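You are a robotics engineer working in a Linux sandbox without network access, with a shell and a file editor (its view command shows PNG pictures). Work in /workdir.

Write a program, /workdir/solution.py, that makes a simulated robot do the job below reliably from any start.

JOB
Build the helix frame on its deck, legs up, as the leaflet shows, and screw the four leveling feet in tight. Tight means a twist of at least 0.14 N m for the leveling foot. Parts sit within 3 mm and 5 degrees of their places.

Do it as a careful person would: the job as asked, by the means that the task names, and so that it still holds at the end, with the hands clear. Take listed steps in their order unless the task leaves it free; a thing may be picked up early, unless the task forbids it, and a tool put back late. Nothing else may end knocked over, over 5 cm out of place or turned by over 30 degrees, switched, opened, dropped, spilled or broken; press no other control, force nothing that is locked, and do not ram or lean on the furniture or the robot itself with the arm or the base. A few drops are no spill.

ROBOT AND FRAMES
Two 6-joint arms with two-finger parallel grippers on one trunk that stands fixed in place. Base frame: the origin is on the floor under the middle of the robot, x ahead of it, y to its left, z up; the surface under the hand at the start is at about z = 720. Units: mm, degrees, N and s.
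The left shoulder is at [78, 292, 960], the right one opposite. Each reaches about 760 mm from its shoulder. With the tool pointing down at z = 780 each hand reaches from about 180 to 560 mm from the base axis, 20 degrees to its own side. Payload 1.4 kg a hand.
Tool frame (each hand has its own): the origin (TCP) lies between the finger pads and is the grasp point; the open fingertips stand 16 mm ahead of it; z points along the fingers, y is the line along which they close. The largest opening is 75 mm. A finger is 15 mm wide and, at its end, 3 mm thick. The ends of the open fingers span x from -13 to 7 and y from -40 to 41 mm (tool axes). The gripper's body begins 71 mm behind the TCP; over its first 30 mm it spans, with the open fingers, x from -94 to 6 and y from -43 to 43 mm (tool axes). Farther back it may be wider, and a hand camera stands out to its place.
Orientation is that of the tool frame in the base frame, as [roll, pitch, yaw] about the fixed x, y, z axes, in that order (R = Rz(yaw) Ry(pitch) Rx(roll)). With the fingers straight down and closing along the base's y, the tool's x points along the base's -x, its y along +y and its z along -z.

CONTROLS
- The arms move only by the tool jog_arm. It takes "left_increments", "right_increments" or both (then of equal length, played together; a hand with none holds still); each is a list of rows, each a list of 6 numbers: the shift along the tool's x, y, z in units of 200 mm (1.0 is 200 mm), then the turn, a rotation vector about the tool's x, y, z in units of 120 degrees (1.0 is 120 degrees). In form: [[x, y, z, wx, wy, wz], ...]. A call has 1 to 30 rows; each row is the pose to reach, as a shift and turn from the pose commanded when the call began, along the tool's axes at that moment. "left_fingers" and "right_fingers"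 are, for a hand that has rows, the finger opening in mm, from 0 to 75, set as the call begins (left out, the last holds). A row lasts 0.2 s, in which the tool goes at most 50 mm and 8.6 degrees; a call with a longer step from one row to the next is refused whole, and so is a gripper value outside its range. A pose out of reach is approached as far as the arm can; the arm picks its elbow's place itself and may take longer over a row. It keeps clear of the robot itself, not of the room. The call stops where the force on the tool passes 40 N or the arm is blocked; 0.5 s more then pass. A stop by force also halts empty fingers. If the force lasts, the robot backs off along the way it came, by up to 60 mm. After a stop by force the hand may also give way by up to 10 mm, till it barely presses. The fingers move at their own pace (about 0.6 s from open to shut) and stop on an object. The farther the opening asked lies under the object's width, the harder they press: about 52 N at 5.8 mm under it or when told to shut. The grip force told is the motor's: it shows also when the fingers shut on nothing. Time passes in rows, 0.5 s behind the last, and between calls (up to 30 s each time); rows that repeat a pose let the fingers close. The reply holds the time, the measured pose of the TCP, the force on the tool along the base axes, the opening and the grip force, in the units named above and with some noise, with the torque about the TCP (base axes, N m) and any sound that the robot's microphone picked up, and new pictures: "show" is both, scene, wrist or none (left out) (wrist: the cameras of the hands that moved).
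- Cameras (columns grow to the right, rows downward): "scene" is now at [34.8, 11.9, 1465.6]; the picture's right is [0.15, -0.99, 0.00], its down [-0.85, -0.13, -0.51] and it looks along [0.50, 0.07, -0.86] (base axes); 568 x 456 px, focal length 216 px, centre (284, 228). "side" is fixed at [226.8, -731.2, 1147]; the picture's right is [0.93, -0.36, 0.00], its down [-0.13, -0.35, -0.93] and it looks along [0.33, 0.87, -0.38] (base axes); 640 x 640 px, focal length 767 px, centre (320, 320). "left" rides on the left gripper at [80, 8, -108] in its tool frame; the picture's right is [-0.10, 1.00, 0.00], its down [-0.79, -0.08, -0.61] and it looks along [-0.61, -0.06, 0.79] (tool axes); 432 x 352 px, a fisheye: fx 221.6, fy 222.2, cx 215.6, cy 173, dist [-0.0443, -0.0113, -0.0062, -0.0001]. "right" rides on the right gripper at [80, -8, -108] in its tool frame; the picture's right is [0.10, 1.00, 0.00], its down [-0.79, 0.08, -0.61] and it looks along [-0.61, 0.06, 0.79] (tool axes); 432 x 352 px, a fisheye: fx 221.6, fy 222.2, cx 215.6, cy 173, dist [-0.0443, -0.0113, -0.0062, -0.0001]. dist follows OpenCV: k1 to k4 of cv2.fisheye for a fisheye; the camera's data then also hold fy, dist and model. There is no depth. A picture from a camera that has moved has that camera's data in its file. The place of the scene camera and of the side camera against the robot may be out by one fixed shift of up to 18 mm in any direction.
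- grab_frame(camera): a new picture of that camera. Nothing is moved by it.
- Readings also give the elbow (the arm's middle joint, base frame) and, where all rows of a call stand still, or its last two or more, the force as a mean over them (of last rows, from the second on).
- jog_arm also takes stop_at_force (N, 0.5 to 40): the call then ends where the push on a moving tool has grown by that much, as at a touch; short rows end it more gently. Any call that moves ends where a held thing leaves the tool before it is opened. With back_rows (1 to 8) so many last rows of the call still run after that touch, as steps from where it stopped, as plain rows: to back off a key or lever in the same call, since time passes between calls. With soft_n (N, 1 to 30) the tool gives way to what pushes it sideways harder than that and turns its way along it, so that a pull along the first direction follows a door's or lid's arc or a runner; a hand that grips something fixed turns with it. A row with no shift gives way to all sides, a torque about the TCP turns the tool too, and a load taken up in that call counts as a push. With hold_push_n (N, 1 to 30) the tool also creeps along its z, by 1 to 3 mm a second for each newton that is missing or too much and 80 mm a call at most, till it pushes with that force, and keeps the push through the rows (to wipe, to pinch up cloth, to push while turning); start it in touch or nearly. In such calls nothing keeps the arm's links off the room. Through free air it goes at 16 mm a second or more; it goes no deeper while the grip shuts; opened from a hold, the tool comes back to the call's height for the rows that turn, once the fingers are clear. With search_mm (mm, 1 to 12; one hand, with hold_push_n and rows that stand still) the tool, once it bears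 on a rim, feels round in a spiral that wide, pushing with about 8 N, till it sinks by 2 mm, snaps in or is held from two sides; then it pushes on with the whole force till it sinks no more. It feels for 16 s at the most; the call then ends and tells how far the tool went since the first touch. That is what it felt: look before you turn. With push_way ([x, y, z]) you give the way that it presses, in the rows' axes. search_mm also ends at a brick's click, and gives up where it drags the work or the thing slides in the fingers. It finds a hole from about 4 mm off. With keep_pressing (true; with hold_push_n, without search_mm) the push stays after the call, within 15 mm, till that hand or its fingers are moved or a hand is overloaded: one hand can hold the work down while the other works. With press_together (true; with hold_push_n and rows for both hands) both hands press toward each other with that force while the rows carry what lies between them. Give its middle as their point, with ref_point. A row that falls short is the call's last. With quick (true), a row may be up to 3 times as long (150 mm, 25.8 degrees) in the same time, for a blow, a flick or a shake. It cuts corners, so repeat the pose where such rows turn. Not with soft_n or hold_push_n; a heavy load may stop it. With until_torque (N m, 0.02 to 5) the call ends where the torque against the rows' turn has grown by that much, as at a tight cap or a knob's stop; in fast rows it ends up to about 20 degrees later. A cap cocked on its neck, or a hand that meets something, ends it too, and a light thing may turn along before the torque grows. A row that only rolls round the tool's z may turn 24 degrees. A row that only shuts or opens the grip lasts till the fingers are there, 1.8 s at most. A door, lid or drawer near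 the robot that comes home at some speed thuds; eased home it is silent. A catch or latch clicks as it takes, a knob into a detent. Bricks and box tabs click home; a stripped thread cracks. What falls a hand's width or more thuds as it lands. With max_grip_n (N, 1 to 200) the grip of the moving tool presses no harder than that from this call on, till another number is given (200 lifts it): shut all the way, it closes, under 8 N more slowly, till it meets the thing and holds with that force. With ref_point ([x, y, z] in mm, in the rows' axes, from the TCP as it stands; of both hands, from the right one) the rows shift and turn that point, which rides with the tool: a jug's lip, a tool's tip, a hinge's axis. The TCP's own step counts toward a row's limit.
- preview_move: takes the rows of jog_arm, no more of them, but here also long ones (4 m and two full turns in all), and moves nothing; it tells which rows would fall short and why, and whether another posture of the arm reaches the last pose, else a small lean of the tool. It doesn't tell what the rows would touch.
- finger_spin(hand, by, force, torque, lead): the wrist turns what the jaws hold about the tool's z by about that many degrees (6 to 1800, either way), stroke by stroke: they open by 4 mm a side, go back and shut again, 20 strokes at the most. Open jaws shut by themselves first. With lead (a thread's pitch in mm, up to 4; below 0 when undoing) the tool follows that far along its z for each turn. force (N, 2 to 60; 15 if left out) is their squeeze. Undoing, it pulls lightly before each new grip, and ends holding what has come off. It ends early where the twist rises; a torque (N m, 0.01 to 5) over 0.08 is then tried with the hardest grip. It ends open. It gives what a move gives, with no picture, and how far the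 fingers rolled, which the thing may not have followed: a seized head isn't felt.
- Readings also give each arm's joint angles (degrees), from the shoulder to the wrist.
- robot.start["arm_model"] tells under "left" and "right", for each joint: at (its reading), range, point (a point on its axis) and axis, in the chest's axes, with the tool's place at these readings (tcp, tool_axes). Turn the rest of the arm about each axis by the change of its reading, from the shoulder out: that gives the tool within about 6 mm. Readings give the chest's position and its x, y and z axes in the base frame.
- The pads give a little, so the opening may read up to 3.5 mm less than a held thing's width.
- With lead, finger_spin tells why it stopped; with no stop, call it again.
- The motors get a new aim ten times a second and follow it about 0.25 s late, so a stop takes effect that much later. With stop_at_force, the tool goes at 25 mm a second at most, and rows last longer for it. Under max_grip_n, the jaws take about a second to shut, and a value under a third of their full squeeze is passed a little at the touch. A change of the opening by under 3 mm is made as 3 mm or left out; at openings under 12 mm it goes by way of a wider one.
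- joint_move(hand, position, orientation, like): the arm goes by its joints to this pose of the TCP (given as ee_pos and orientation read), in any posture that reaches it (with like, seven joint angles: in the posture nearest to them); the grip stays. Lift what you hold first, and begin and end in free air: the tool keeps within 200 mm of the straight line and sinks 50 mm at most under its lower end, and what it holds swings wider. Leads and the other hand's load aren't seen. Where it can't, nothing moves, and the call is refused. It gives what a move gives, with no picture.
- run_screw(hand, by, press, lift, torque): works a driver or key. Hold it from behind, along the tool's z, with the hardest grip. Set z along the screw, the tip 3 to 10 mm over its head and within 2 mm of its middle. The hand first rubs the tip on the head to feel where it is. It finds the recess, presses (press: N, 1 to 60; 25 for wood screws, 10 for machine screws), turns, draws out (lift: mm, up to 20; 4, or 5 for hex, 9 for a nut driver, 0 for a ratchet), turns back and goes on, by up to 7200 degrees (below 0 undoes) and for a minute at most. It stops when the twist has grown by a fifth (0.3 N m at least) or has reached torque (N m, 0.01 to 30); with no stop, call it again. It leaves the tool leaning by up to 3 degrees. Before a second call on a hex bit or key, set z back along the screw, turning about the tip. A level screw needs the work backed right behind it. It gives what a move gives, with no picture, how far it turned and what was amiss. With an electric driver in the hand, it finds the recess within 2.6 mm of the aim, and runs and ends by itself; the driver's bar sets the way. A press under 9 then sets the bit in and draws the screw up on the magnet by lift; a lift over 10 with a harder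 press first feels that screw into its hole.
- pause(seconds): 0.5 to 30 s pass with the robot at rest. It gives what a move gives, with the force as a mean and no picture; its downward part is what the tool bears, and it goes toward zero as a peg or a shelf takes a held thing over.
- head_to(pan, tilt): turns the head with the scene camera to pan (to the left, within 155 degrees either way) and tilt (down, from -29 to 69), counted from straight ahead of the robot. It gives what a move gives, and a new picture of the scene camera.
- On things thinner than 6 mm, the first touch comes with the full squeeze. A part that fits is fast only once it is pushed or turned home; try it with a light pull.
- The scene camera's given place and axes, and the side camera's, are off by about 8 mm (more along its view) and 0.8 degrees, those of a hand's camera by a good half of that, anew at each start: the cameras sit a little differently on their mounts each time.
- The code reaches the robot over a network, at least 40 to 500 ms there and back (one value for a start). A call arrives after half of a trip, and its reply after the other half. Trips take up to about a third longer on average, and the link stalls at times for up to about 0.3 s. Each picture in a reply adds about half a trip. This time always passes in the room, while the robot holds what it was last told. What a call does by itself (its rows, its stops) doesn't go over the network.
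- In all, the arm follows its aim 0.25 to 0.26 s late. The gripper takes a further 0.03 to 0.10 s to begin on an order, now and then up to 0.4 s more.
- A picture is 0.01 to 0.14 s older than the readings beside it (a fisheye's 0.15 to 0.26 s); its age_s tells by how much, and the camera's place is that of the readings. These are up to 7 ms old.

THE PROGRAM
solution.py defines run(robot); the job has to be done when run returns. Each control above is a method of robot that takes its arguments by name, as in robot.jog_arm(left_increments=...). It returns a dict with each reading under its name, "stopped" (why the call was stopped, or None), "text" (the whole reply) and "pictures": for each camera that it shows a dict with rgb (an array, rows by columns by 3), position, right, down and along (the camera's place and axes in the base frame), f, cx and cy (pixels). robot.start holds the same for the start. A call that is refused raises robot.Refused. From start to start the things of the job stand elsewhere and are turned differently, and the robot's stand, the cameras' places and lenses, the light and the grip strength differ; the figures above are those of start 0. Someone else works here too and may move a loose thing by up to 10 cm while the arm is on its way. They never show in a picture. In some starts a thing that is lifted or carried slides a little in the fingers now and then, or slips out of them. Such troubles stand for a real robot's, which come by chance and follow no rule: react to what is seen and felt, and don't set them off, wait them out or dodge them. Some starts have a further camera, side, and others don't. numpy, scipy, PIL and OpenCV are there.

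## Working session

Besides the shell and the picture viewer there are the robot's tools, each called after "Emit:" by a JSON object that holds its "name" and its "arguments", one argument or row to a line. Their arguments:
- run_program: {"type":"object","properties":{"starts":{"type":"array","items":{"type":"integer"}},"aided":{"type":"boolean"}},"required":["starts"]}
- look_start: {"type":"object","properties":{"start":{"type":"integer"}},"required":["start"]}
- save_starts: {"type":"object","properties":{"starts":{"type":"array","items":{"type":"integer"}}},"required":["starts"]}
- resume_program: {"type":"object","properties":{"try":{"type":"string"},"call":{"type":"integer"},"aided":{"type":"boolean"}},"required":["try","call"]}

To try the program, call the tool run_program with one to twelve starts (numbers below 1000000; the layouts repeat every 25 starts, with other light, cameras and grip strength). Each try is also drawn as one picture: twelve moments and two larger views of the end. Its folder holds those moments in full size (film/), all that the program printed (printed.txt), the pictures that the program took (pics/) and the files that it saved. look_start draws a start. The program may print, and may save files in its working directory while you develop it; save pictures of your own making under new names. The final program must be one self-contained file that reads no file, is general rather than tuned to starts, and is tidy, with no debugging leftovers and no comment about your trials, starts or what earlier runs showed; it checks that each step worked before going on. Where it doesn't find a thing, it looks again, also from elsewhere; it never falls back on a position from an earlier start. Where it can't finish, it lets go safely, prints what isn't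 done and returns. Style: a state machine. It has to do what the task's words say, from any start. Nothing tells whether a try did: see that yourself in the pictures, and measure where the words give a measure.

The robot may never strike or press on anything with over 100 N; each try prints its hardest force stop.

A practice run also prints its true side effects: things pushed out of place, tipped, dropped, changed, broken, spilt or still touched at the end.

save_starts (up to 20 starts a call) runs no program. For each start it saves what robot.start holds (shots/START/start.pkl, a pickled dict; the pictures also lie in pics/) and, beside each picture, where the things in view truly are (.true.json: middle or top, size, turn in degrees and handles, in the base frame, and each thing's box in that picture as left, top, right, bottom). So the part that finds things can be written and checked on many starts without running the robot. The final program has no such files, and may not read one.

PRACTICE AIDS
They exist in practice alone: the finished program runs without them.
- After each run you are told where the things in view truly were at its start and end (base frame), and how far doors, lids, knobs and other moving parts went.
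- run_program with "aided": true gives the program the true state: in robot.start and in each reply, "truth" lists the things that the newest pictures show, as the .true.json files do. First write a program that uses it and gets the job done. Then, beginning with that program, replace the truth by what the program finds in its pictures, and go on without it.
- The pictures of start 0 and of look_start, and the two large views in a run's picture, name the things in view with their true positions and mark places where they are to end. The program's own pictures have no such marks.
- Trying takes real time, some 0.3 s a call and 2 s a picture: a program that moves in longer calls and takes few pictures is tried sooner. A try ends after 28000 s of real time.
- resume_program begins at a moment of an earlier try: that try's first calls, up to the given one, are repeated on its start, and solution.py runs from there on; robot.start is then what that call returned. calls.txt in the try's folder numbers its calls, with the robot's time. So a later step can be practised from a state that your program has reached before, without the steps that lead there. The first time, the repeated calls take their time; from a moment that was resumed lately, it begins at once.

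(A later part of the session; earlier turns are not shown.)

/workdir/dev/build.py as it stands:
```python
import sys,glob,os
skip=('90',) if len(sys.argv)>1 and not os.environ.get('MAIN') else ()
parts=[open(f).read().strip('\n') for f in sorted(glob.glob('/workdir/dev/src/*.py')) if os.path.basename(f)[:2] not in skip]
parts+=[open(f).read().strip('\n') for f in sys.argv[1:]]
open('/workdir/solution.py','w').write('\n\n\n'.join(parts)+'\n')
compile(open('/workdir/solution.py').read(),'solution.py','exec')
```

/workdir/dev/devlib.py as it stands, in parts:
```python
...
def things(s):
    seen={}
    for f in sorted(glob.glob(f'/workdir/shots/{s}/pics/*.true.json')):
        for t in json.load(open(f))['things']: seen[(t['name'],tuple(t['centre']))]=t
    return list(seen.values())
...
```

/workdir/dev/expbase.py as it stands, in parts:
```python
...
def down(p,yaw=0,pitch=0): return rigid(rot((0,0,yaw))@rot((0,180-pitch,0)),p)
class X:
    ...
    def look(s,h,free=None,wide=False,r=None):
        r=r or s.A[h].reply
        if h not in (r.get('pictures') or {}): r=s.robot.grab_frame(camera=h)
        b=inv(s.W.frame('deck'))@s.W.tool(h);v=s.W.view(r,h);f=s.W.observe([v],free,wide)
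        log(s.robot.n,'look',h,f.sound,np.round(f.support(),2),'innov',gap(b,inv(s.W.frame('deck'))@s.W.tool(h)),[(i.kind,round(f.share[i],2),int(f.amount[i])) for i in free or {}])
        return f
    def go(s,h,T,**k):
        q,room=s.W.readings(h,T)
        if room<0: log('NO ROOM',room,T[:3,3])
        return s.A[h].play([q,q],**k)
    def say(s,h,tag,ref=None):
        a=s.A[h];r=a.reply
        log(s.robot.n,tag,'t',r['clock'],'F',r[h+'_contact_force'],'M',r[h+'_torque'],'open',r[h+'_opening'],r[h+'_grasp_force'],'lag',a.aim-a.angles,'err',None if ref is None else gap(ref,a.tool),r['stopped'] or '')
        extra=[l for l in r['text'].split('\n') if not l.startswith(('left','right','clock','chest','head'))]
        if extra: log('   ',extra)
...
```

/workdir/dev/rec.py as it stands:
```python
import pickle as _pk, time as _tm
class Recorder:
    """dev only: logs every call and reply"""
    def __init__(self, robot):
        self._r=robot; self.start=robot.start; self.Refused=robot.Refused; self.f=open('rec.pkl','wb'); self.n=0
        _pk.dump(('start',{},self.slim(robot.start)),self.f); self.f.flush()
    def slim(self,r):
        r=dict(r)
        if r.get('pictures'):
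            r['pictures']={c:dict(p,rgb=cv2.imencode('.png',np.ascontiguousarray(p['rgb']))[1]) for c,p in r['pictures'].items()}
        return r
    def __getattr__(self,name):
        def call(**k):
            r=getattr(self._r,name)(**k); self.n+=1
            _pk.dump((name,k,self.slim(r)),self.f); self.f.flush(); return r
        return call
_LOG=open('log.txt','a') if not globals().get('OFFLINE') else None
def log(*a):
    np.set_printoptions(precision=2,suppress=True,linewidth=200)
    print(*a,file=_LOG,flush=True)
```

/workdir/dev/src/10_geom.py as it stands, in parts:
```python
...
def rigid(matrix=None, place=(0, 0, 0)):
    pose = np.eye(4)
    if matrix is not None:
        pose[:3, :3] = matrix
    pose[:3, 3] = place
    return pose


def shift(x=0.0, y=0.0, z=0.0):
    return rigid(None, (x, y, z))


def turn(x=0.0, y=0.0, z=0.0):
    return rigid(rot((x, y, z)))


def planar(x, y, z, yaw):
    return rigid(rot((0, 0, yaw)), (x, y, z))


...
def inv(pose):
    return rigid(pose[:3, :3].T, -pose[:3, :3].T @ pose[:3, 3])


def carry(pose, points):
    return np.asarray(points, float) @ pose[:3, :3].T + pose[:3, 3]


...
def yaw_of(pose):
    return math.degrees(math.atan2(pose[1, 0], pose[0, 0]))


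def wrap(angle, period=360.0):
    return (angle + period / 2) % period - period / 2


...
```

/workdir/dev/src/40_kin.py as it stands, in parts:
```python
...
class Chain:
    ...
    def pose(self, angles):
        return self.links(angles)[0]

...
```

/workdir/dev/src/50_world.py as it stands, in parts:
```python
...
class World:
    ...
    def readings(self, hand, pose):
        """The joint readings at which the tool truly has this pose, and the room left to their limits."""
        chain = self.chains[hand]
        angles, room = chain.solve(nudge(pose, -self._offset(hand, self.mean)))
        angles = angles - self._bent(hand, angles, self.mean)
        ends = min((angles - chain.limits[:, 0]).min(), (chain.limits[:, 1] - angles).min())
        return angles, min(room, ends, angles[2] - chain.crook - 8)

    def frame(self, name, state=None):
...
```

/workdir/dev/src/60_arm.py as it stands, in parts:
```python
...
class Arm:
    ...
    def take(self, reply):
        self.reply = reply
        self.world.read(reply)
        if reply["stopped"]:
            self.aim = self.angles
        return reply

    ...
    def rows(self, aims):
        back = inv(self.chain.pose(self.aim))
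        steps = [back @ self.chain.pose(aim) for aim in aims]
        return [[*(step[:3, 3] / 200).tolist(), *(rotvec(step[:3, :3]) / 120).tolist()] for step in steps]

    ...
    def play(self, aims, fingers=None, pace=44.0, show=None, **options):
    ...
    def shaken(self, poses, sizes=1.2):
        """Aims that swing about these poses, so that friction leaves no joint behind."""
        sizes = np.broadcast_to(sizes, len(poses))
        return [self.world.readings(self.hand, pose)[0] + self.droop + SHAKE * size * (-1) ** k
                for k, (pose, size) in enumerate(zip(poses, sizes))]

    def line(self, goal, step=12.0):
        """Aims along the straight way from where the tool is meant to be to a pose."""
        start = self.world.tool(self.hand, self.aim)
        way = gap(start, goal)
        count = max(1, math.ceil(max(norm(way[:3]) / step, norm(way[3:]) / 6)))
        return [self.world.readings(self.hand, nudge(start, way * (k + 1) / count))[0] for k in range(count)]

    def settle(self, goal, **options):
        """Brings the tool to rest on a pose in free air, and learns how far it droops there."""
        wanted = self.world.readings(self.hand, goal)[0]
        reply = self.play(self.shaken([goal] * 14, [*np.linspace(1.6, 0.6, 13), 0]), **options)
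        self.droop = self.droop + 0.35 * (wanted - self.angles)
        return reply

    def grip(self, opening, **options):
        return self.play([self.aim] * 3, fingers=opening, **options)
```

View /workdir/start0/pics/000_scene.png

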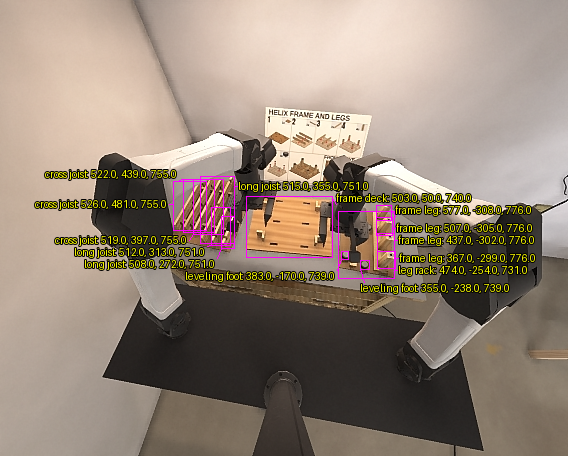

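View /workdir/start0/pics/000_side.png

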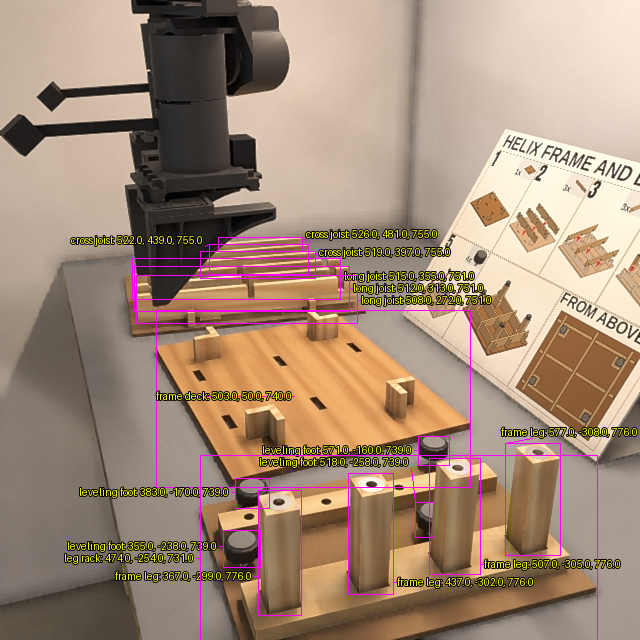

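```bash
cd /workdir/dev; cat > exp7.py <<'EOF'
LAGF=np.array([.25,.9,.3,.55,.5,.35])
def spin_rows(a,aims,fingers=None,**k):
    if fingers is not None: k[a.hand+'_fingers']=float(fingers)
    k[a.hand+'_increments']=a.rows(aims);a.aim=aims[-1]
    return a.take(a.robot.jog_arm(**k))
def run(robot):
    x=X(robot);W=x.W;h='right';a=x.A[h]
    L=lambda:W.frame('leg rack')
    tr=x.robot.grab_frame(camera='scene')['truth']
    legs=np.array(sorted([t['centre'] for t in tr if t['name']=='frame leg']));d=legs[-1]-legs[0]
    LT=planar(*legs.mean(0)[:2],720,np.degrees(np.arctan2(d[1],d[0])))@shift(0,50)
    feet=sorted([t for t in tr if 'foot' in t['name'] and t['tilt']==0],key=lambda t:t['centre'][0])
    for p,yaw in(((-40,70,200),30),((-70,30,170),-30),((50,60,170),0)):
        P=L()[:3,3]+p
        T=max([down(P,yaw,t) for t in(0,10,20,30,40)],key=lambda T:min(12,W.readings(h,T)[1]))
        x.go(h,T);a.play([a.aim],show='wrist');x.look(h,wide=True)
    if not feet or W.readings(h,down(np.array(feet[0]['centre'])+(0,0,120)))[1]<8: return
    f=feet[0]
    top=carry(inv(LT),f['centre'])+(0,0,12.5);log('foot',f)
    F=lambda u:L()@down(top+(0,0,u),0)@shift(2,0,0)
    x.go(h,F(110),fingers=46);a.play(a.line(F(40)));a.settle(F(30),show='wrist');x.look(h)
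    a.play(a.shaken([F(u) for u in np.linspace(30,5,8)]));a.settle(F(5),show='wrist');x.look(h)
    a.grip(0,show='wrist',max_grip_n=30);x.say(h,'gripped',F(5))
    held=inv(a.tool)@L()@shift(*top);held[1,3]=0
    a.play(a.line(shift(z=130)@a.tool)+[],show='wrist')
    leg=min(x.K['leg rack'][1:],key=lambda l:abs(W.pose(l)[0,3]-400))
    T=lambda u,dx=0,dy=0:W.pose(leg)@shift(dx,dy,25.5+u)@inv(held)
    x.go(h,T(25));a.settle(T(12),show='wrist');x.look(h,{leg:np.array([.5,.5,0,.3,.3,.5])});x.say(h,'over',T(0))
    a.settle(T(5),show='wrist');x.look(h);x.say(h,'over',T(0))
    poses=[T(u) for u in np.linspace(5,-4,8)]+[T(-4,r*math.cos(t),r*math.sin(t)) for r,t in zip(np.linspace(1,3,14),np.arange(14)*.9)]+[T(-5)]*3
    a.play(a.shaken(poses,[1.5]*24+[0]));x.say(h,'in',T(0))
    a.play(a.shaken([T(-7)]*6,[1.2]*5+[0]));x.say(h,'pressed',T(0))
    a.grip(50,show='wrist');x.look(h,{leg:np.array([.3,.3,0,.3,.3,.5])})
    ft=lambda:[(t['centre'],t['yaw'],t['tilt'],t['foot_top_z']) for t in a.reply['truth'] if 'foot' in t['name'] and t['centre'][2]>790]
    log(ft())
    S=lambda th,u:rigid(None,W.pose(leg)[:3,3])@turn(z=th)@down((0,0,u))@shift(2,0,0)
    for k in range(14):
        u=22.5
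        ths=[t for t in np.arange(170,-170,-15.) if W.readings(h,S(t,u))[1]>7]
        now=yaw_of(a.tool)+180;now=wrap(now)
        back=[W.readings(h,S(t,u+3))[0]+a.droop for t in np.linspace(now,ths[0],max(2,int(abs(ths[0]-now)/18)+2))[1:]]
        spin_rows(a,back+a.shaken([S(ths[0],u)]*9,[*np.linspace(1.5,.6,8),0]),quick=True,show='wrist')
        x.look(h,{leg:np.array([.3,.3,0,.3,.3,.5])})
        x.say(h,'ready',S(ths[0],u))
        a.grip(0,max_grip_n=12);x.say(h,'shut',S(ths[0],u))
        q=np.array([W.readings(h,S(t,u-2))[0] for t in ths]);v=np.gradient(q,axis=0)
        q=q+a.droop+LAGF*np.tanh(v/.15)
        n=len(q);done=False
        for part in(range(1,n//2),range(n//2,n)):
            r=spin_rows(a,[q[i] for i in part],quick=True);x.say(h,'turn',S(ths[part[-1]],u))
        if abs(r[h+'_torque'][2])>.15 or k==13:
            a.grip(50);spin_rows(a,[W.readings(h,S(t,u+3))[0]+a.droop for t in ths[-2:-6:-1]]+a.shaken([S(ths[-5],u)]*9,[*np.linspace(1.5,.6,8),0]),quick=True,show='wrist');log('TIGHT?',ft())
            a.grip(0,max_grip_n=60)
            for i in range(12):
                a.play([W.readings(h,S(ths[-5]-2*(i+1),u-2))[0]+a.droop],show='wrist');x.say(h,'slow');log(ft())
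                if abs(a.reply[h+'_torque'][2])>1.2: break
            a.grip(50);break
        a.play(a.shaken([S(ths[-1],u+1)]*3,[1,1,0]),fingers=50,show='wrist');log('STROKE',k,ths[0],ths[-1],ft())
    a.play(a.line(shift(z=60)@a.tool))
EOF
python3 build.py rec.py expbase.py exp7.py; python3 - <<'EOF'
from devlib import *
for s in range(25):
    print(s,[(t['tilt'],int(t['centre'][0]),int(t['centre'][1]),int(t['centre'][2])) for t in things(s) if 'foot' in t['name']])
EOF
```

```text
0 [(0, 383, -170, 739), (0, 355, -238, 739), (0, 571, -160, 739), (0, 518, -258, 739)]
1 [(0, 565, -387, 739), (180, 512, -272, 733), (0, 585, -306, 739), (180, 657, -409, 739)]
2 [(0, 274, -257, 739), (0, 332, -358, 739), (94, 465, -376, 741), (0, 419, -271, 733)]
3 [(0, 519, -412, 739), (0, 428, -403, 739), (0, 616, -323, 739), (0, 602, -402, 739)]
4 [(94, 272, -363, 741), (0, 353, -278, 733), (180, 324, -391, 739), (180, 462, -274, 733)]
5 [(180, 589, -270, 739), (0, 562, -156, 733), (48, 453, -204, 737), (0, 462, -271, 739)]
6 [(0, 331, -297, 739), (0, 324, -202, 739), (0, 538, -193, 733), (0, 485, -208, 739)]
7 [(0, 433, -360, 739), (47, 367, -282, 737), (0, 495, -332, 739), (0, 555, -273, 739)]
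8 [(0, 293, -344, 743), (180, 351, -408, 739), (180, 448, -426, 739), (0, 484, -315, 733)]
9 [(0, 434, -424, 739), (180, 343, -276, 733), (0, 360, -405, 739), (0, 530, -429, 739)]
10 [(0, 276, -321, 739), (164, 358, -293, 735), (0, 427, -396, 739), (48, 483, -389, 737)]
11 [(0, 341, -397, 739), (0, 402, -328, 739), (0, 330, -314, 733), (0, 476, -399, 739)]
12 [(0, 380, -266, 743), (0, 433, -293, 739), (0, 552, -293, 739), (0, 468, -198, 733)]
13 [(180, 403, -379, 739), (0, 580, -357, 739), (0, 519, -278, 739), (0, 575, -259, 739)]
14 [(94, 362, -313, 741), (0, 449, -206, 739), (0, 375, -223, 739), (0, 498, -295, 739)]
15 [(0, 498, -215, 739), (0, 438, -319, 739), (0, 501, -295, 739), (0, 635, -221, 739)]
16 [(94, 471, -297, 741), (0, 415, -227, 739), (95, 491, -186, 735), (0, 409, -300, 739)]
17 [(180, 439, -236, 733), (0, 456, -363, 739), (180, 352, -207, 733), (0, 529, -273, 739)]
18 [(0, 275, -245, 739), (0, 408, -155, 733), (0, 363, -265, 739), (0, 479, -178, 739)]
19 [(0, 409, -316, 743), (48, 563, -344, 737), (0, 400, -260, 733), (48, 470, -341, 737)]
20 [(0, 515, -319, 733), (0, 544, -423, 739), (0, 576, -366, 743), (0, 634, -402, 739)]
21 [(0, 304, -326, 739), (0, 393, -282, 733), (180, 404, -427, 739), (0, 492, -415, 739)]
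22 [(180, 377, -355, 733), (0, 367, -466, 739), (180, 454, -351, 733), (0, 580, -463, 739)]
23 [(0, 325, -176, 739), (48, 478, -229, 737), (153, 457, -127, 736), (48, 550, -180, 737)]
24 [(0, 375, -481, 739), (0, 361, -429, 743), (0, 498, -467, 739), (0, 557, -349, 733)]
```

Emit:
{"name": "run_program", "arguments": {
  "starts": [29,30,33,35,41,48,32,42],
  "aided": true
}}

```text
start 29: the program ran to its end; ended at 184 s after 74 calls; force stops 0; side effects: none; picture: runs/011_start29/film.png
truly, at the start (base frame, mm): frame deck middle [392.0, -58.0, 740.0], turned -100.0 degrees; long joist middle [405.0, 273.0, 751.0], turned 5.0 degrees; cross joist middle [394.0, 398.0, 755.0], turned 5.0 degrees; long joist middle [409.0, 231.0, 751.0], turned 5.0 degrees; cross joist middle [397.0, 357.0, 755.0], turned 5.0 degrees; long joist middle [413.0, 189.0, 751.0], turned 5.0 degrees; cross joist middle [401.0, 315.0, 755.0], turned 5.0 degrees; frame leg middle [269.0, -427.0, 776.0], turned -95.0 degrees; frame leg middle [339.0, -433.0, 776.0], turned -95.0 degrees; frame leg middle [409.0, -438.0, 776.0], turned -95.0 degrees; frame leg middle [479.0, -444.0, 776.0], turned -95.0 degrees; leveling foot middle [272.0, -363.0, 741.0], turned -37.0 degrees; leveling foot middle [353.0, -278.0, 733.0], turned -168.0 degrees; leveling foot middle [324.0, -391.0, 739.0], turned -123.0 degrees; leveling foot middle [462.0, -274.0, 733.0], turned 1.0 degrees; leg rack middle [378.0, -386.0, 731.0], turned -95.0 degrees
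truly, at the end (base frame, mm): frame deck middle [392.0, -58.0, 740.0], turned -100.0 degrees; long joist middle [405.0, 273.0, 751.0], turned 5.0 degrees; cross joist middle [394.0, 398.0, 755.0], turned 5.0 degrees; long joist middle [409.0, 231.0, 751.0], turned 5.0 degrees; cross joist middle [397.0, 357.0, 755.0], turned 5.0 degrees; long joist middle [413.0, 189.0, 751.0], turned 5.0 degrees; cross joist middle [401.0, 315.0, 755.0], turned 5.0 degrees; frame leg middle [272.0, -410.0, 776.0], turned -100.0 degrees; frame leg middle [341.0, -422.0, 776.0], turned -100.0 degrees; frame leg middle [410.0, -435.0, 776.0], turned -103.0 degrees; frame leg middle [479.0, -448.0, 776.0], turned -100.0 degrees; leveling foot middle [279.0, -347.0, 741.0], turned -78.0 degrees; leveling foot middle [410.0, -435.0, 827.0], turned -177.0 degrees; leveling foot middle [330.0, -379.0, 739.0], turned -128.0 degrees; leveling foot middle [462.0, -274.0, 733.0], turned 1.0 degrees; leg rack middle [385.0, -379.0, 731.0], turned -101.0 degrees

start 30: the program ran to its end; ended at 163 s after 74 calls; force stops 0; side effects: none; picture: runs/011_start30/film.png
truly, at the start (base frame, mm): frame deck middle [546.0, 80.0, 740.0], turned -90.0 degrees; long joist middle [532.0, 372.0, 751.0], turned -2.0 degrees; cross joist middle [536.0, 498.0, 755.0], turned -2.0 degrees; long joist middle [531.0, 330.0, 751.0], turned -2.0 degrees; cross joist middle [535.0, 456.0, 755.0], turned -2.0 degrees; long joist middle [529.0, 288.0, 751.0], turned -2.0 degrees; cross joist middle [533.0, 414.0, 755.0], turned -2.0 degrees; frame leg middle [391.0, -337.0, 776.0], turned -83.0 degrees; frame leg middle [461.0, -328.0, 776.0], turned -83.0 degrees; frame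 leg middle [530.0, -319.0, 776.0], turned -83.0 degrees; frame leg middle [599.0, -310.0, 776.0], turned -83.0 degrees; leveling foot middle [589.0, -270.0, 739.0], turned -163.0 degrees; leveling foot middle [562.0, -156.0, 733.0], turned -147.0 degrees; leveling foot middle [453.0, -204.0, 737.0], turned -140.0 degrees; leveling foot middle [462.0, -271.0, 739.0], turned -84.0 degrees; joist rack middle [533.0, 393.0, 734.0], turned -92.0 degrees
truly, at the end (base frame, mm): frame deck middle [546.0, 80.0, 740.0], turned -90.0 degrees; long joist middle [532.0, 372.0, 751.0], turned -2.0 degrees; cross joist middle [536.0, 498.0, 755.0], turned -2.0 degrees; long joist middle [531.0, 330.0, 751.0], turned -2.0 degrees; cross joist middle [535.0, 456.0, 755.0], turned -2.0 degrees; long joist middle [529.0, 288.0, 751.0], turned -2.0 degrees; cross joist middle [533.0, 414.0, 755.0], turned -2.0 degrees; frame leg middle [392.0, -333.0, 776.0], turned -90.0 degrees; frame leg middle [462.0, -332.0, 776.0], turned -90.0 degrees; frame leg middle [533.0, -331.0, 776.0], turned -89.0 degrees; frame leg middle [603.0, -329.0, 776.0], turned -89.0 degrees; leveling foot middle [596.0, -287.0, 739.0], turned -169.0 degrees; leveling foot middle [562.0, -156.0, 733.0], turned -147.0 degrees; leveling foot middle [474.0, -209.0, 737.0], turned -129.0 degrees; leveling foot middle [392.0, -333.0, 827.0], turned -92.0 degrees; leg rack middle [496.0, -282.0, 731.0], turned -89.0 degrees

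start 33: the program ran to its end; ended at 163 s after 74 calls; force stops 0; side effects: none; picture: runs/011_start33/film.png
truly, at the start (base frame, mm): frame deck middle [401.0, -109.0, 740.0], turned -90.0 degrees; long joist middle [381.0, 189.0, 751.0], turned 0.0 degrees; cross joist middle [382.0, 314.0, 755.0], turned 0.0 degrees; long joist middle [381.0, 147.0, 751.0], turned 0.0 degrees; cross joist middle [382.0, 273.0, 755.0], turned 0.0 degrees; long joist middle [381.0, 105.0, 751.0], turned 0.0 degrees; cross joist middle [381.0, 231.0, 755.0], turned 0.0 degrees; frame leg middle [278.0, -443.0, 776.0], turned -99.0 degrees; frame leg middle [347.0, -454.0, 776.0], turned -99.0 degrees; frame leg middle [417.0, -464.0, 776.0], turned -99.0 degrees; frame leg middle [486.0, -475.0, 776.0], turned -99.0 degrees; leveling foot middle [293.0, -344.0, 743.0], turned -99.0 degrees; leveling foot middle [351.0, -408.0, 739.0], turned -126.0 degrees; leveling foot middle [448.0, -426.0, 739.0], turned -90.0 degrees; leveling foot middle [484.0, -315.0, 733.0], turned -105.0 degrees; leg rack middle [389.0, -410.0, 731.0], turned -99.0 degrees
truly, at the end (base frame, mm): frame deck middle [401.0, -109.0, 740.0], turned -90.0 degrees; long joist middle [381.0, 189.0, 751.0], turned 0.0 degrees; cross joist middle [382.0, 314.0, 755.0], turned 0.0 degrees; long joist middle [381.0, 147.0, 751.0], turned 0.0 degrees; cross joist middle [382.0, 273.0, 755.0], turned 0.0 degrees; long joist middle [381.0, 105.0, 751.0], turned 0.0 degrees; cross joist middle [381.0, 231.0, 755.0], turned 0.0 degrees; frame leg middle [280.0, -428.0, 776.0], turned -103.0 degrees; frame leg middle [349.0, -445.0, 776.0], turned -103.0 degrees; frame leg middle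 [417.0, -462.0, 776.0], turned -108.0 degrees; frame leg middle [485.0, -478.0, 776.0], turned -103.0 degrees; leveling foot middle [417.0, -462.0, 827.0], turned -108.0 degrees; leveling foot middle [356.0, -400.0, 739.0], turned -131.0 degrees; leveling foot middle [451.0, -427.0, 739.0], turned -95.0 degrees; leveling foot middle [484.0, -315.0, 733.0], turned -105.0 degrees; leg rack middle [395.0, -405.0, 731.0], turned -104.0 degrees

start 35: the program ran to its end; ended at 162 s after 74 calls; force stops 0; side effects: none; picture: runs/011_start35/film.png
truly, at the start (base frame, mm): frame deck middle [408.0, -117.0, 740.0], turned 8.0 degrees; long joist middle [410.0, 195.0, 751.0], turned -2.0 degrees; cross joist middle [415.0, 321.0, 755.0], turned -2.0 degrees; long joist middle [408.0, 153.0, 751.0], turned -2.0 degrees; cross joist middle [413.0, 279.0, 755.0], turned -2.0 degrees; long joist middle [407.0, 111.0, 751.0], turned -2.0 degrees; cross joist middle [412.0, 237.0, 755.0], turned -2.0 degrees; frame leg middle [262.0, -450.0, 776.0], turned -94.0 degrees; frame leg middle [332.0, -455.0, 776.0], turned -94.0 degrees; frame leg middle [402.0, -460.0, 776.0], turned -94.0 degrees; frame leg middle [472.0, -465.0, 776.0], turned -94.0 degrees; leveling foot middle [276.0, -321.0, 739.0], turned 100.0 degrees; leveling foot middle [358.0, -293.0, 735.0], turned 23.0 degrees; leveling foot middle [428.0, -396.0, 739.0], turned -51.0 degrees; leveling foot middle [483.0, -389.0, 737.0], turned 48.0 degrees; leg rack middle [371.0, -408.0, 731.0], turned -94.0 degrees
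truly, at the end (base frame, mm): frame deck middle [408.0, -117.0, 740.0], turned 8.0 degrees; long joist middle [410.0, 195.0, 751.0], turned -2.0 degrees; cross joist middle [415.0, 321.0, 755.0], turned -2.0 degrees; long joist middle [408.0, 153.0, 751.0], turned -2.0 degrees; cross joist middle [413.0, 279.0, 755.0], turned -2.0 degrees; long joist middle [407.0, 111.0, 751.0], turned -2.0 degrees; cross joist middle [412.0, 237.0, 755.0], turned -2.0 degrees; frame leg middle [262.0, -450.0, 776.0], turned -94.0 degrees; frame leg middle [332.0, -455.0, 776.0], turned -94.0 degrees; frame leg middle [402.0, -460.0, 776.0], turned -96.0 degrees; frame leg middle [472.0, -465.0, 776.0], turned -94.0 degrees; leveling foot middle [402.0, -460.0, 827.0], turned 97.0 degrees; leveling foot middle [358.0, -293.0, 735.0], turned 24.0 degrees; leveling foot middle [428.0, -396.0, 739.0], turned -51.0 degrees; leveling foot middle [483.0, -389.0, 737.0], turned 48.0 degrees; leg rack middle [371.0, -408.0, 731.0], turned -94.0 degrees

start 41: the program ran to its end; ended at 266 s after 99 calls; force stops 0; side effects: none; picture: runs/011_start41/film.png
truly, at the start (base frame, mm): frame deck middle [480.0, -8.0, 740.0], turned -91.0 degrees; long joist middle [460.0, 299.0, 751.0], turned -5.0 degrees; cross joist middle [470.0, 424.0, 755.0], turned -5.0 degrees; long joist middle [456.0, 257.0, 751.0], turned -5.0 degrees; cross joist middle [467.0, 383.0, 755.0], turned -5.0 degrees; long joist middle [453.0, 215.0, 751.0], turned -5.0 degrees; cross joist middle [463.0, 341.0, 755.0], turned -5.0 degrees; frame leg middle [324.0, -348.0, 776.0], turned -95.0 degrees; frame leg middle [394.0, -354.0, 776.0], turned -95.0 degrees; frame leg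 middle [463.0, -360.0, 776.0], turned -95.0 degrees; frame leg middle [533.0, -366.0, 776.0], turned -95.0 degrees; leveling foot middle [471.0, -297.0, 741.0], turned -175.0 degrees; leveling foot middle [415.0, -227.0, 739.0], turned 83.0 degrees; leveling foot middle [491.0, -186.0, 735.0], turned -147.0 degrees; leveling foot middle [409.0, -300.0, 739.0], turned -40.0 degrees; leg rack middle [433.0, -307.0, 731.0], turned -95.0 degrees
truly, at the end (base frame, mm): frame deck middle [480.0, -8.0, 740.0], turned -91.0 degrees; long joist middle [460.0, 299.0, 751.0], turned -5.0 degrees; cross joist middle [470.0, 424.0, 755.0], turned -5.0 degrees; long joist middle [456.0, 257.0, 751.0], turned -5.0 degrees; cross joist middle [467.0, 383.0, 755.0], turned -5.0 degrees; long joist middle [453.0, 215.0, 751.0], turned -5.0 degrees; cross joist middle [463.0, 341.0, 755.0], turned -5.0 degrees; frame leg middle [324.0, -347.0, 776.0], turned -95.0 degrees; frame leg middle [394.0, -353.0, 776.0], turned -96.0 degrees; frame leg middle [463.0, -359.0, 776.0], turned -96.0 degrees; frame leg middle [533.0, -366.0, 776.0], turned -95.0 degrees; leveling foot middle [471.0, -296.0, 741.0], turned -175.0 degrees; leveling foot middle [416.0, -227.0, 739.0], turned 83.0 degrees; leveling foot middle [491.0, -186.0, 735.0], turned -147.0 degrees; leveling foot middle [394.0, -353.0, 827.0], turned -40.0 degrees; leg rack middle [433.0, -306.0, 731.0], turned -95.0 degrees

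start 48: the program ran to its end; ended at 177 s after 74 calls; force stops 0; side effects: none; picture: runs/011_start48/film.png
truly, at the start (base frame, mm): frame deck middle [461.0, 52.0, 740.0], turned -89.0 degrees; long joist middle [448.0, 370.0, 751.0], turned 7.0 degrees; cross joist middle [433.0, 496.0, 755.0], turned 7.0 degrees; long joist middle [453.0, 329.0, 751.0], turned 7.0 degrees; cross joist middle [438.0, 454.0, 755.0], turned 7.0 degrees; long joist middle [458.0, 287.0, 751.0], turned 7.0 degrees; cross joist middle [443.0, 412.0, 755.0], turned 7.0 degrees; frame leg middle [315.0, -305.0, 776.0], turned -90.0 degrees; frame leg middle [385.0, -305.0, 776.0], turned -90.0 degrees; frame leg middle [455.0, -305.0, 776.0], turned -90.0 degrees; frame leg middle [525.0, -305.0, 776.0], turned -90.0 degrees; leveling foot middle [325.0, -176.0, 739.0], turned -112.0 degrees; leveling foot middle [478.0, -229.0, 737.0], turned 16.0 degrees; leveling foot middle [457.0, -127.0, 736.0], turned 84.0 degrees; leveling foot middle [550.0, -180.0, 737.0], turned -108.0 degrees; joist rack middle [446.0, 391.0, 734.0], turned -83.0 degrees
truly, at the end (base frame, mm): frame deck middle [461.0, 52.0, 740.0], turned -89.0 degrees; long joist middle [448.0, 370.0, 751.0], turned 7.0 degrees; cross joist middle [433.0, 496.0, 755.0], turned 7.0 degrees; long joist middle [453.0, 329.0, 751.0], turned 7.0 degrees; cross joist middle [438.0, 454.0, 755.0], turned 7.0 degrees; long joist middle [458.0, 287.0, 751.0], turned 7.0 degrees; cross joist middle [443.0, 412.0, 755.0], turned 7.0 degrees; frame leg middle [315.0, -305.0, 776.0], turned -90.0 degrees; frame leg middle [385.0, -305.0, 776.0], turned -92.0 degrees; frame leg middle [455.0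, -305.0, 776.0], turned -90.0 degrees; frame leg middle [525.0, -305.0, 776.0], turned -90.0 degrees; leveling foot middle [385.0, -305.0, 827.0], turned -114.0 degrees; leveling foot middle [478.0, -229.0, 737.0], turned 16.0 degrees; leveling foot middle [457.0, -127.0, 736.0], turned 84.0 degrees; leveling foot middle [550.0, -181.0, 737.0], turned -108.0 degrees; leg rack middle [420.0, -255.0, 731.0], turned -90.0 degrees

start 32: the program ran to its end; ended at 305 s after 109 calls; force stops 0; side effects: none; picture: runs/011_start32/film.png
truly, at the start (base frame, mm): frame deck middle [519.0, -44.0, 740.0], turned -88.0 degrees; long joist middle [524.0, 269.0, 751.0], turned -1.0 degrees; cross joist middle [526.0, 395.0, 755.0], turned -1.0 degrees; long joist middle [523.0, 227.0, 751.0], turned -1.0 degrees; cross joist middle [525.0, 353.0, 755.0], turned -1.0 degrees; long joist middle [522.0, 185.0, 751.0], turned -1.0 degrees; cross joist middle [525.0, 311.0, 755.0], turned -1.0 degrees; frame leg middle [365.0, -405.0, 776.0], turned -90.0 degrees; frame leg middle [435.0, -405.0, 776.0], turned -90.0 degrees; frame leg middle [505.0, -405.0, 776.0], turned -90.0 degrees; frame leg middle [575.0, -405.0, 776.0], turned -90.0 degrees; leveling foot middle [433.0, -360.0, 739.0], turned 123.0 degrees; leveling foot middle [367.0, -282.0, 737.0], turned 177.0 degrees; leveling foot middle [495.0, -332.0, 739.0], turned -84.0 degrees; leveling foot middle [555.0, -273.0, 739.0], turned -56.0 degrees; leg rack middle [470.0, -355.0, 731.0], turned -90.0 degrees
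truly, at the end (base frame, mm): frame deck middle [519.0, -44.0, 740.0], turned -88.0 degrees; long joist middle [524.0, 269.0, 751.0], turned -1.0 degrees; cross joist middle [526.0, 395.0, 755.0], turned -1.0 degrees; long joist middle [523.0, 227.0, 751.0], turned -1.0 degrees; cross joist middle [525.0, 353.0, 755.0], turned -1.0 degrees; long joist middle [522.0, 185.0, 751.0], turned -1.0 degrees; cross joist middle [525.0, 311.0, 755.0], turned -1.0 degrees; frame leg middle [365.0, -406.0, 776.0], turned -91.0 degrees; frame leg middle [435.0, -404.0, 776.0], turned -90.0 degrees; frame leg middle [504.0, -406.0, 776.0], turned -90.0 degrees; frame leg middle [575.0, -405.0, 776.0], turned -90.0 degrees; leveling foot middle [433.0, -360.0, 739.0], turned 123.0 degrees; leveling foot middle [367.0, -282.0, 737.0], turned 178.0 degrees; leveling foot middle [495.0, -332.0, 739.0], turned -84.0 degrees; leveling foot middle [555.0, -273.0, 739.0], turned -56.0 degrees; leg rack middle [470.0, -355.0, 731.0], turned -90.0 degrees

start 42: the program ran to its end; ended at 273 s after 109 calls; force stops 0; side effects: none; picture: runs/011_start42/film.png
truly, at the start (base frame, mm): frame deck middle [510.0, -39.0, 740.0], turned -90.0 degrees; long joist middle [497.0, 255.0, 751.0], turned 2.0 degrees; cross joist middle [493.0, 381.0, 755.0], turned 2.0 degrees; long joist middle [498.0, 213.0, 751.0], turned 2.0 degrees; cross joist middle [494.0, 339.0, 755.0], turned 2.0 degrees; long joist middle [500.0, 172.0, 751.0], turned 2.0 degrees; cross joist middle [495.0, 297.0, 755.0], turned 2.0 degrees; frame leg middle [365.0, -405.0, 776.0], turned -90.0 degrees; frame leg middle [435.0, -405.0, 776.0], turned -90.0 degrees; frame leg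 middle [505.0, -405.0, 776.0], turned -90.0 degrees; frame leg middle [575.0, -405.0, 776.0], turned -90.0 degrees; leveling foot middle [439.0, -236.0, 733.0], turned 153.0 degrees; leveling foot middle [456.0, -363.0, 739.0], turned -77.0 degrees; leveling foot middle [352.0, -207.0, 733.0], turned 27.0 degrees; leveling foot middle [529.0, -273.0, 739.0], turned -114.0 degrees; leg rack middle [470.0, -355.0, 731.0], turned -90.0 degrees
truly, at the end (base frame, mm): frame deck middle [510.0, -39.0, 740.0], turned -90.0 degrees; long joist middle [497.0, 255.0, 751.0], turned 2.0 degrees; cross joist middle [493.0, 381.0, 755.0], turned 2.0 degrees; long joist middle [498.0, 213.0, 751.0], turned 2.0 degrees; cross joist middle [494.0, 339.0, 755.0], turned 2.0 degrees; long joist middle [500.0, 172.0, 751.0], turned 2.0 degrees; cross joist middle [495.0, 297.0, 755.0], turned 2.0 degrees; frame leg middle [365.0, -405.0, 776.0], turned -93.0 degrees; frame leg middle [435.0, -405.0, 776.0], turned -90.0 degrees; frame leg middle [511.0, -405.0, 777.0], turned -90.0 degrees; frame leg middle [575.0, -405.0, 776.0], turned -90.0 degrees; leveling foot middle [439.0, -236.0, 733.0], turned 153.0 degrees; leveling foot middle [456.0, -363.0, 739.0], turned -77.0 degrees; leveling foot middle [352.0, -207.0, 733.0], turned 27.0 degrees; leveling foot middle [529.0, -273.0, 739.0], turned -114.0 degrees; leg rack middle [470.0, -355.0, 731.0], turned -90.0 degrees
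```

```bash
cd /workdir; grep -v "look" runs/011_start35/log.txt | sed -e 's/lag \[/\[/; s/  */ /g' | cut -c1-200 | sed -n '7,100p' | grep -v -e shut | head -60; for s in 32 42; do grep -e STROKE -e TIGHT runs/011_start$s/log.txt | cut -c1-120 | head -5; done
```

```text
[([401.0, -461.0, 832.0], 99.0, 0, [819.0, 845.0])]
24 ready t 56.2 F [-0.1, -0.2, 0.0] M [0.02, -0.01, 0.0] open 50.2 0.1 [ 0.05 -0.08 -0.13 0.01 -0.18 -0.13] err [-0.49 -0.79 -0.32 0.19 0.17 -0.25] 
26 turn t 61.1 F [2.0, -1.4, 1.3] M [0.05, 0.06, 0.1] open 28.8 12.3 [-0.36 0.79 -0.1 -0.01 -0.21 0.58] err [-0.3 -0.16 -0.36 -0.27 0.24 0.36] 
27 turn t 63.4 F [-0.3, 0.9, -0.8] M [0.0, 0.01, 0.09] open 28.8 12.1 [-0.16 -1.04 0.68 -0.9 -0.04 0.75] err [ 1.57 -0.14 -0. -0.3 -0.14 0.57] 
STROKE 0 80.0 -130.0 [([402.0, -460.0, 831.0], -110.0, 0, [819.0, 844.0])]
29 ready t 69.7 F [-2.5, 0.3, -0.6] M [-0.02, -0.05, 0.04] open 49.7 0.1 [ 0.06 -0.19 -0.07 -0.08 -0.09 0.09] err [-0.48 -0.91 -1.24 0.25 -0.08 0.08] 
31 turn t 74.7 F [-4.2, 0.8, 0.2] M [-0.02, -0.07, 0.04] open 28.6 14.8 [-0.23 0.7 -0.18 -0.01 -0.09 0.62] err [-1.16 0.06 -1.35 0. 0.48 0.2 ] 
32 turn t 76.9 F [2.1, -1.5, -0.2] M [0.05, 0.05, 0.04] open 28.6 14.6 [-0.1 -1. 0.44 -0.58 -0.11 0.3 ] err [ 1.48 -0.31 -0.87 -0.3 -0.08 0.01] 
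STROKE 1 80.0 -130.0 [([402.0, -460.0, 831.0], 41.0, 0, [818.0, 843.0])]
34 ready t 83.1 F [1.4, -0.5, -0.2] M [0.01, 0.0, 0.05] open 49.5 0.1 [ 0.02 -0.26 -0.12 -0.13 -0.09 0.01] err [-1.22 -0.16 -1.74 0.25 0.22 -0.04] 
36 turn t 87.7 F [-1.4, 1.7, 0.7] M [0.04, -0.01, 0.07] open 28.6 13.5 [-0.28 0.64 -0.23 0.07 0.02 0.37] err [-0.66 0.63 -2. 0.14 0.33 0.07] 
37 turn t 89.9 F [0.2, 0.5, -1.2] M [0.0, -0.03, 0.06] open 28.6 13.7 [-0.09 -1.11 0.48 -0.39 -0.13 0.59] err [ 2.07 -1.01 -1.45 -0.37 -0.28 0.34] 
STROKE 2 80.0 -130.0 [([402.0, -460.0, 830.0], -167.0, 0, [817.0, 843.0])]
39 ready t 96.0 F [2.1, -1.1, -0.5] M [0.01, 0.03, -0.02] open 49.7 0.1 [ 0.04 -0.26 0.08 -0.17 -0.16 0.12] err [ 0.2 -0.37 -0.78 0.05 0.04 0.16] 
41 turn t 100.7 F [1.9, -0.5, 0.7] M [0.04, 0.02, 0.09] open 28.6 12.9 [-0.4 0.85 -0.26 0.18 -0.33 0.46] err [-0.47 -0.33 -0.88 -0.24 0.26 0.19] 
42 turn t 102.9 F [0.9, -0.6, -0.3] M [0.0, 0.0, 0.06] open 28.6 13.1 [-0.09 -1.15 0.71 -0.87 0.02 0.78] err [ 1.32 -0.54 -0.71 -0.02 -0.09 0.44] 
STROKE 3 80.0 -130.0 [([402.0, -460.0, 829.0], -17.0, 0, [816.0, 842.0])]
44 ready t 109.1 F [-0.8, 0.9, -0.2] M [-0.03, -0.05, -0.01] open 49.5 0.1 [ 0.06 0.07 -0.3 0.08 -0.14 0.1 ] err [-0.47 -0.59 -0.31 0.01 -0.24 0.07] 
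46 turn t 113.7 F [-2.9, 1.1, 0.9] M [-0.03, -0.08, 0.04] open 28.4 11.6 [-0.26 0.63 0.21 -0.17 -0.1 0.68] err [-0.01 -0.75 -0.42 0.01 0.32 0.31] 
47 turn t 115.9 F [2.9, -1.4, -0.3] M [0.04, 0.06, 0.02] open 28.4 11.7 [-0.09 -0.85 0.49 -0.63 -0.08 0.63] err [ 1.34 -0.64 0.13 -0.27 -0.22 0.34] 
STROKE 4 80.0 -130.0 [([402.0, -460.0, 828.0], 134.0, 0, [816.0, 841.0])]
49 ready t 122.0 F [-0.2, 0.4, -0.6] M [0.01, 0.02, 0.0] open 50.4 0.0 [ 0.05 -0.1 -0.2 -0.04 -0.13 0.11] err [-1.23 -0.44 -1.15 0.12 0.11 0.02] 
51 turn t 126.9 F [-2.9, 2.5, 1.6] M [0.05, -0.06, 0.08] open 28.4 13.8 [-0.33 0.83 -0.46 0.16 -0.06 0.64] err [-1.03 0.66 -1.56 0.06 0.27 0.41] 
52 turn t 129.1 F [1.1, 0.0, 1.2] M [0.02, 0.01, 0.06] open 28.4 14.0 [-0.16 -0.96 0.3 -0.23 -0.04 0.49] err [ 2.48 -0.43 -1.03 -0.34 -0.48 0.33] 
STROKE 5 80.0 -130.0 [([402.0, -460.0, 828.0], -74.0, 0, [815.0, 840.0])]
54 ready t 135.2 F [1.1, -0.4, -0.1] M [-0.02, -0.01, 0.01] open 50.4 0.1 [ 0.01 -0.12 -0.12 -0.1 -0.06 -0.16] err [-0.86 -0.42 -0.58 0.1 0.09 -0.22] 
56 turn t 140.0 F [0.8, 0.5, 0.8] M [0.0, 0.01, 0.08] open 28.2 9.6 [-0.19 1. -0.49 0.26 -0. 0.85] err [-1.01 -0.07 -1.09 0.09 0.02 0.48] 
57 turn t 142.2 F [3.9, -1.1, 0.9] M [0.04, 0.13, 0.2] open 28.2 9.0 [-0.2 -0.85 0.59 -0.65 0.04 1.42] err [ 2.21 0.61 0.47 -0.2 -0.52 1.29] 
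TIGHT? [([402.0, -460.0, 827.0], 104.0, 0, [814.0, 840.0])]
61 slow t 149.2 F [0.6, -0.5, 0.1] M [0.07, 0.05, 0.13] open 27.5 54.7 [-0.13 -0.09 0.36 -0.43 -0.14 1.06] err None 
[([401.0, -461.0, 827.0], 104.0, 1, [814.0, 840.0])]
62 slow t 150.2 F [0.3, -1.1, 1.2] M [-0.06, 0.07, 0.19] open 27.5 55.0 [-0.04 -0.19 0.5 -0.5 -0.23 1.78] err None 
[([401.0, -461.0, 827.0], 103.0, 1, [814.0, 840.0])]
63 slow t 151.1 F [2.7, -1.1, 2.4] M [-0.04, 0.08, 0.25] open 27.5 55.1 [-0.13 -0.33 0.73 -0.63 -0.31 2.26] err None 
[([401.0, -460.0, 827.0], 101.0, 0, [814.0, 840.0])]
64 slow t 151.9 F [2.9, -0.4, 2.0] M [-0.04, 0.1, 0.25] open 27.5 55.0 [-0.14 -0.3 0.67 -0.62 -0.26 2.19] err None 
[([401.0, -460.0, 827.0], 99.0, 0, [814.0, 840.0])]
65 slow t 152.8 F [2.5, -1.4, 2.4] M [0.01, 0.07, 0.29] open 27.5 54.5 [-0.13 -0.24 0.59 -0.53 -0.26 2.27] err None 
[([401.0, -460.0, 827.0], 97.0, 1, [814.0, 840.0])]
66 slow t 153.7 F [1.7, -1.5, 2.4] M [-0.03, 0.07, 0.29] open 27.5 55.0 [-0.17 -0.33 0.75 -0.68 -0.31 2.18] err None 
[([401.0, -460.0, 827.0], 95.0, 0, [814.0, 840.0])]
67 slow t 154.6 F [0.9, -1.0, 1.5] M [-0.06, 0.02, 0.28] open 27.5 54.8 [-0.22 -0.44 0.93 -0.86 -0.37 2.09] err None 
[([402.0, -460.0, 827.0], 93.0, 0, [814.0, 840.0])]
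68 slow t 155.5 F [3.1, -2.3, 2.8] M [0.07, 0.15, 0.45] open 27.5 55.4 [-0.31 -0.5 1.08 -0.87 -0.53 2.94] err None 
[([402.0, -460.0, 827.0], 92.0, 0, [814.0, 840.0])]
69 slow t 156.4 F [3.1, -1.6, 2.1] M [0.03, 0.15, 0.56] open 27.5 55.0 [-0.36 -0.63 1.28 -0.93 -0.41 4. ] err None 
[([402.0, -460.0, 827.0], 92.0, 0, [814.0, 840.0])]
70 slow t 157.3 F [2.3, -1.3, 1.9] M [0.01, 0.13, 0.65] open 27.5 54.7 [-0.37 -0.59 1.21 -0.8 -0.41 4.14] err None 
[([402.0, -460.0, 827.0], 92.0, 0, [814.0, 840.0])]
71 slow t 158.2 F [2.1, -2.8, 1.7] M [0.05, 0.02, 0.54] open 27.5 54.8 [-0.42 -0.64 1.28 -0.94 -0.42 3.81] err None 
[([402.0, -460.0, 827.0], 92.0, 0, [814.0, 840.0])]
72 slow t 159.1 F [0.8, -0.9, 3.2] M [-0.04, 0.0, 0.51] open 27.7 55.2 [-0.43 -0.7 1.33 -0.98 -0.44 3.65] err None 
[([402.0, -460.0, 827.0], 92.0, 0, [814.0, 840.0])]
STROKE 0 95.0 -130.0 []
STROKE 1 95.0 -130.0 []
STROKE 2 95.0 -130.0 []
STROKE 3 95.0 -130.0 []
STROKE 4 95.0 -130.0 []
STROKE 0 95.0 -130.0 []
STROKE 1 95.0 -130.0 []
STROKE 2 95.0 -130.0 []
STROKE 3 95.0 -130.0 []
STROKE 4 95.0 -130.0 []
```

```bash
cd /workdir; for s in 32 42; do head -12 runs/011_start$s/log.txt | cut -c1-220; done; grep -il -e crack -e sound runs/011_*/log.txt; for s in 29 30 33 41 48; do echo $s; grep -e " slow" -e " turn" runs/011_start$s/log.txt | sed -e 's/.*M \[[^,]*,[^,]*, \([^]]*\)\].*/\1/' | tr '\n' ' '; echo;  grep -A40 TIGHT runs/011_start$s/log.txt | grep '\[(' | sed -e 's/.*\], \([-0-9.]*\), [0-9]*, \[.*/\1/' | tr '\n' ' '; echo; done
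```

```text
6 look right True [  0.95 939.67] innov [ 0.25 10.2   8.02  1.12 -2.52  1.73] []
8 look right True [  0.89 853.94] innov [-1.67 -0.01 -1.06  0.17 -0.09  0.32] []
10 look right True [  0.94 829.21] innov [ 1.63  0.74  0.46  0.36 -0.09 -0.17] []
foot {'name': 'leveling foot', 'centre': [433.0, -360.0, 739.0], 'size': [30.0, 30.0, 26.0], 'yaw': 123.0, 'tilt': 0, 'foot_top_z': [726.0, 751.0]}
13 look right True [  0.8  587.64] innov [-1.61  0.74 -0.24 -0.08 -0.03  0.13] []
15 look right True [  0.81 544.52] innov [-0.86  1.53  1.14  0.34  0.06  0.16] []
16 gripped t 35.6 F [-1.8, 0.5, 7.4] M [-0.16, -0.48, 0.01] open 0.0 15.2 lag [-0.32  2.84  1.3   1.22 -1.04  0.03] err [24.19 -3.84 22.75 -1.73 -5.42  0.4 ] 
19 look right True [  0.92 673.21] innov [-0.64  0.39  0.43 -0.02  0.32  0.03] [('leg', np.float64(0.76), 40)]
19 over t 44.4 F [-0.4, 0.8, -0.8] M [0.04, -0.03, -0.04] open 0.0 15.1 lag [-0.07 -0.09 -0.06 -0.2  -0.19 -0.01] err [-5.89  2.16  4.51  1.16  2.08 -0.12] 
20 look right True [  0.91 666.59] innov [ 0.37 -0.45 -0.15 -0.07 -0.02  0.01] []
20 over t 48.2 F [1.7, -0.6, 1.3] M [0.0, 0.05, 0.0] open 0.0 15.1 lag [-0.06 -0.08 -0.1  -0.01 -0.03  0.11] err [-3.92  0.72 -0.56  0.57  1.2   0.05] 
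21 in t 54.3 F [-1.5, 0.6, -1.4] M [-0.04, -0.05, 0.03] open 0.0 15.2 lag [ 0.1   0.24 -0.56  0.28  0.15  0.24] err [-3.36  0.6  -8.62  0.49  0.54  0.01] 
6 look right True [  0.95 966.33] innov [ 0.02 15.3   7.41  0.6  -0.17 -2.63] []
8 look right True [  0.9  856.31] innov [-1.78 -0.19 -1.07 -0.15 -0.01  0.41] []
10 look right True [  0.95 878.48] innov [ 0.17  0.54  0.41  0.21  0.15 -0.13] []
foot {'name': 'leveling foot', 'centre': [456.0, -363.0, 739.0], 'size': [30.0, 30.0, 26.0], 'yaw': -77.0, 'tilt': 0, 'foot_top_z': [726.0, 751.0]}
13 look right True [  0.89 683.39] innov [-1.09  0.65  1.13 -0.06 -0.06  0.1 ] []
15 look right True [  0.88 627.5 ] innov [-0.81  0.16  1.11  0.05 -0.1   0.02] []
16 gripped t 31.1 F [-2.3, 0.0, 8.3] M [-0.14, -0.46, -0.04] open 0.0 41.5 lag [ 0.    3.31  1.85 -1.21 -1.91 -0.36] err [15.72 -6.77 28.16 -2.36 -3.46 -0.43] 
19 look right True [  0.95 687.9 ] innov [ 0.25  0.95  0.09 -0.01  0.18  0.03] [('leg', np.float64(0.77), 42)]
19 over t 39.2 F [1.6, -0.6, 0.6] M [-0.01, 0.02, -0.04] open 0.0 41.6 lag [-0.15 -0.16 -0.18  0.08 -0.06  0.07] err [-2.07  1.76 -0.59  1.16  1.45  0.23] 
20 look right True [  0.94 673.73] innov [-0.46  0.18 -0.02 -0.04  0.06  0.06] []
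20 over t 42.8 F [3.6, -0.1, 0.4] M [0.01, 0.04, -0.02] open 0.0 41.2 lag [ 0.05 -0.26  0.04  0.06 -0.07  0.04] err [-1.35  0.55 -2.96  0.64  0.88 -0.02] 
21 in t 48.5 F [-1.7, 0.5, -0.8] M [-0.02, -0.02, 0.01] open 0.0 41.9 lag [-0.03  0.38 -0.89  0.42  0.01  0.17] err [ -3.79   1.38 -10.29   0.41   0.47   0.15] 
29
0.02 0.09 0.1 0.03 0.04 0.04 0.07 0.03 0.06 0.08 0.07 0.08 0.09 0.2 0.11 0.24 0.29 0.29 0.23 0.4 0.61 0.77 0.76 0.77 0.74 0.77 
-166.0 -167.0 -168.0 -170.0 -172.0 -174.0 -175.0 -175.0 -176.0 -176.0 -177.0 -179.0 179.0 
30
0.07 0.06 0.05 0.07 0.04 0.08 0.06 0.08 0.08 0.07 0.0 0.06 0.25 0.18 0.08 0.28 0.42 0.62 0.55 0.6 0.69 0.75 0.67 0.75 0.52 0.66 
-89.0 -89.0 -90.0 -91.0 -91.0 -91.0 -91.0 -92.0 -92.0 -93.0 -94.0 -98.0 -98.0 
33
0.06 0.01 0.03 0.06 0.05 0.04 0.06 0.05 0.03 0.04 0.09 0.07 0.07 0.23 0.14 0.24 0.27 0.25 0.26 0.45 0.68 0.83 0.8 0.65 0.91 0.94 
-97.0 -98.0 -99.0 -101.0 -103.0 -105.0 -105.0 -106.0 -107.0 -109.0 -111.0 -112.0 -112.0 
41
0.04 0.06 0.1 0.04 0.02 0.05 0.05 0.06 0.06 0.07 0.06 0.08 0.06 0.15 0.15 0.14 0.19 0.13 0.17 0.12 0.17 0.1 0.14 0.17 0.12 0.22 0.47 0.58 0.62 0.55 0.52 0.4 0.39 0.36 0.43 0.51 
-43.0 -44.0 -45.0 -46.0 -46.0 -46.0 -46.0 -46.0 -45.0 -45.0 -45.0 -46.0 -46.0 
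48
0.05 0.05 0.05 0.07 0.07 0.1 0.06 0.08 0.07 0.08 0.05 0.04 0.26 0.19 0.15 0.3 0.53 0.6 0.67 0.72 0.65 0.55 0.45 0.43 0.46 0.55 
-117.0 -118.0 -118.0 -119.0 -119.0 -120.0 -120.0 -120.0 -119.0 -119.0 -119.0 -119.0 -119.0 
```

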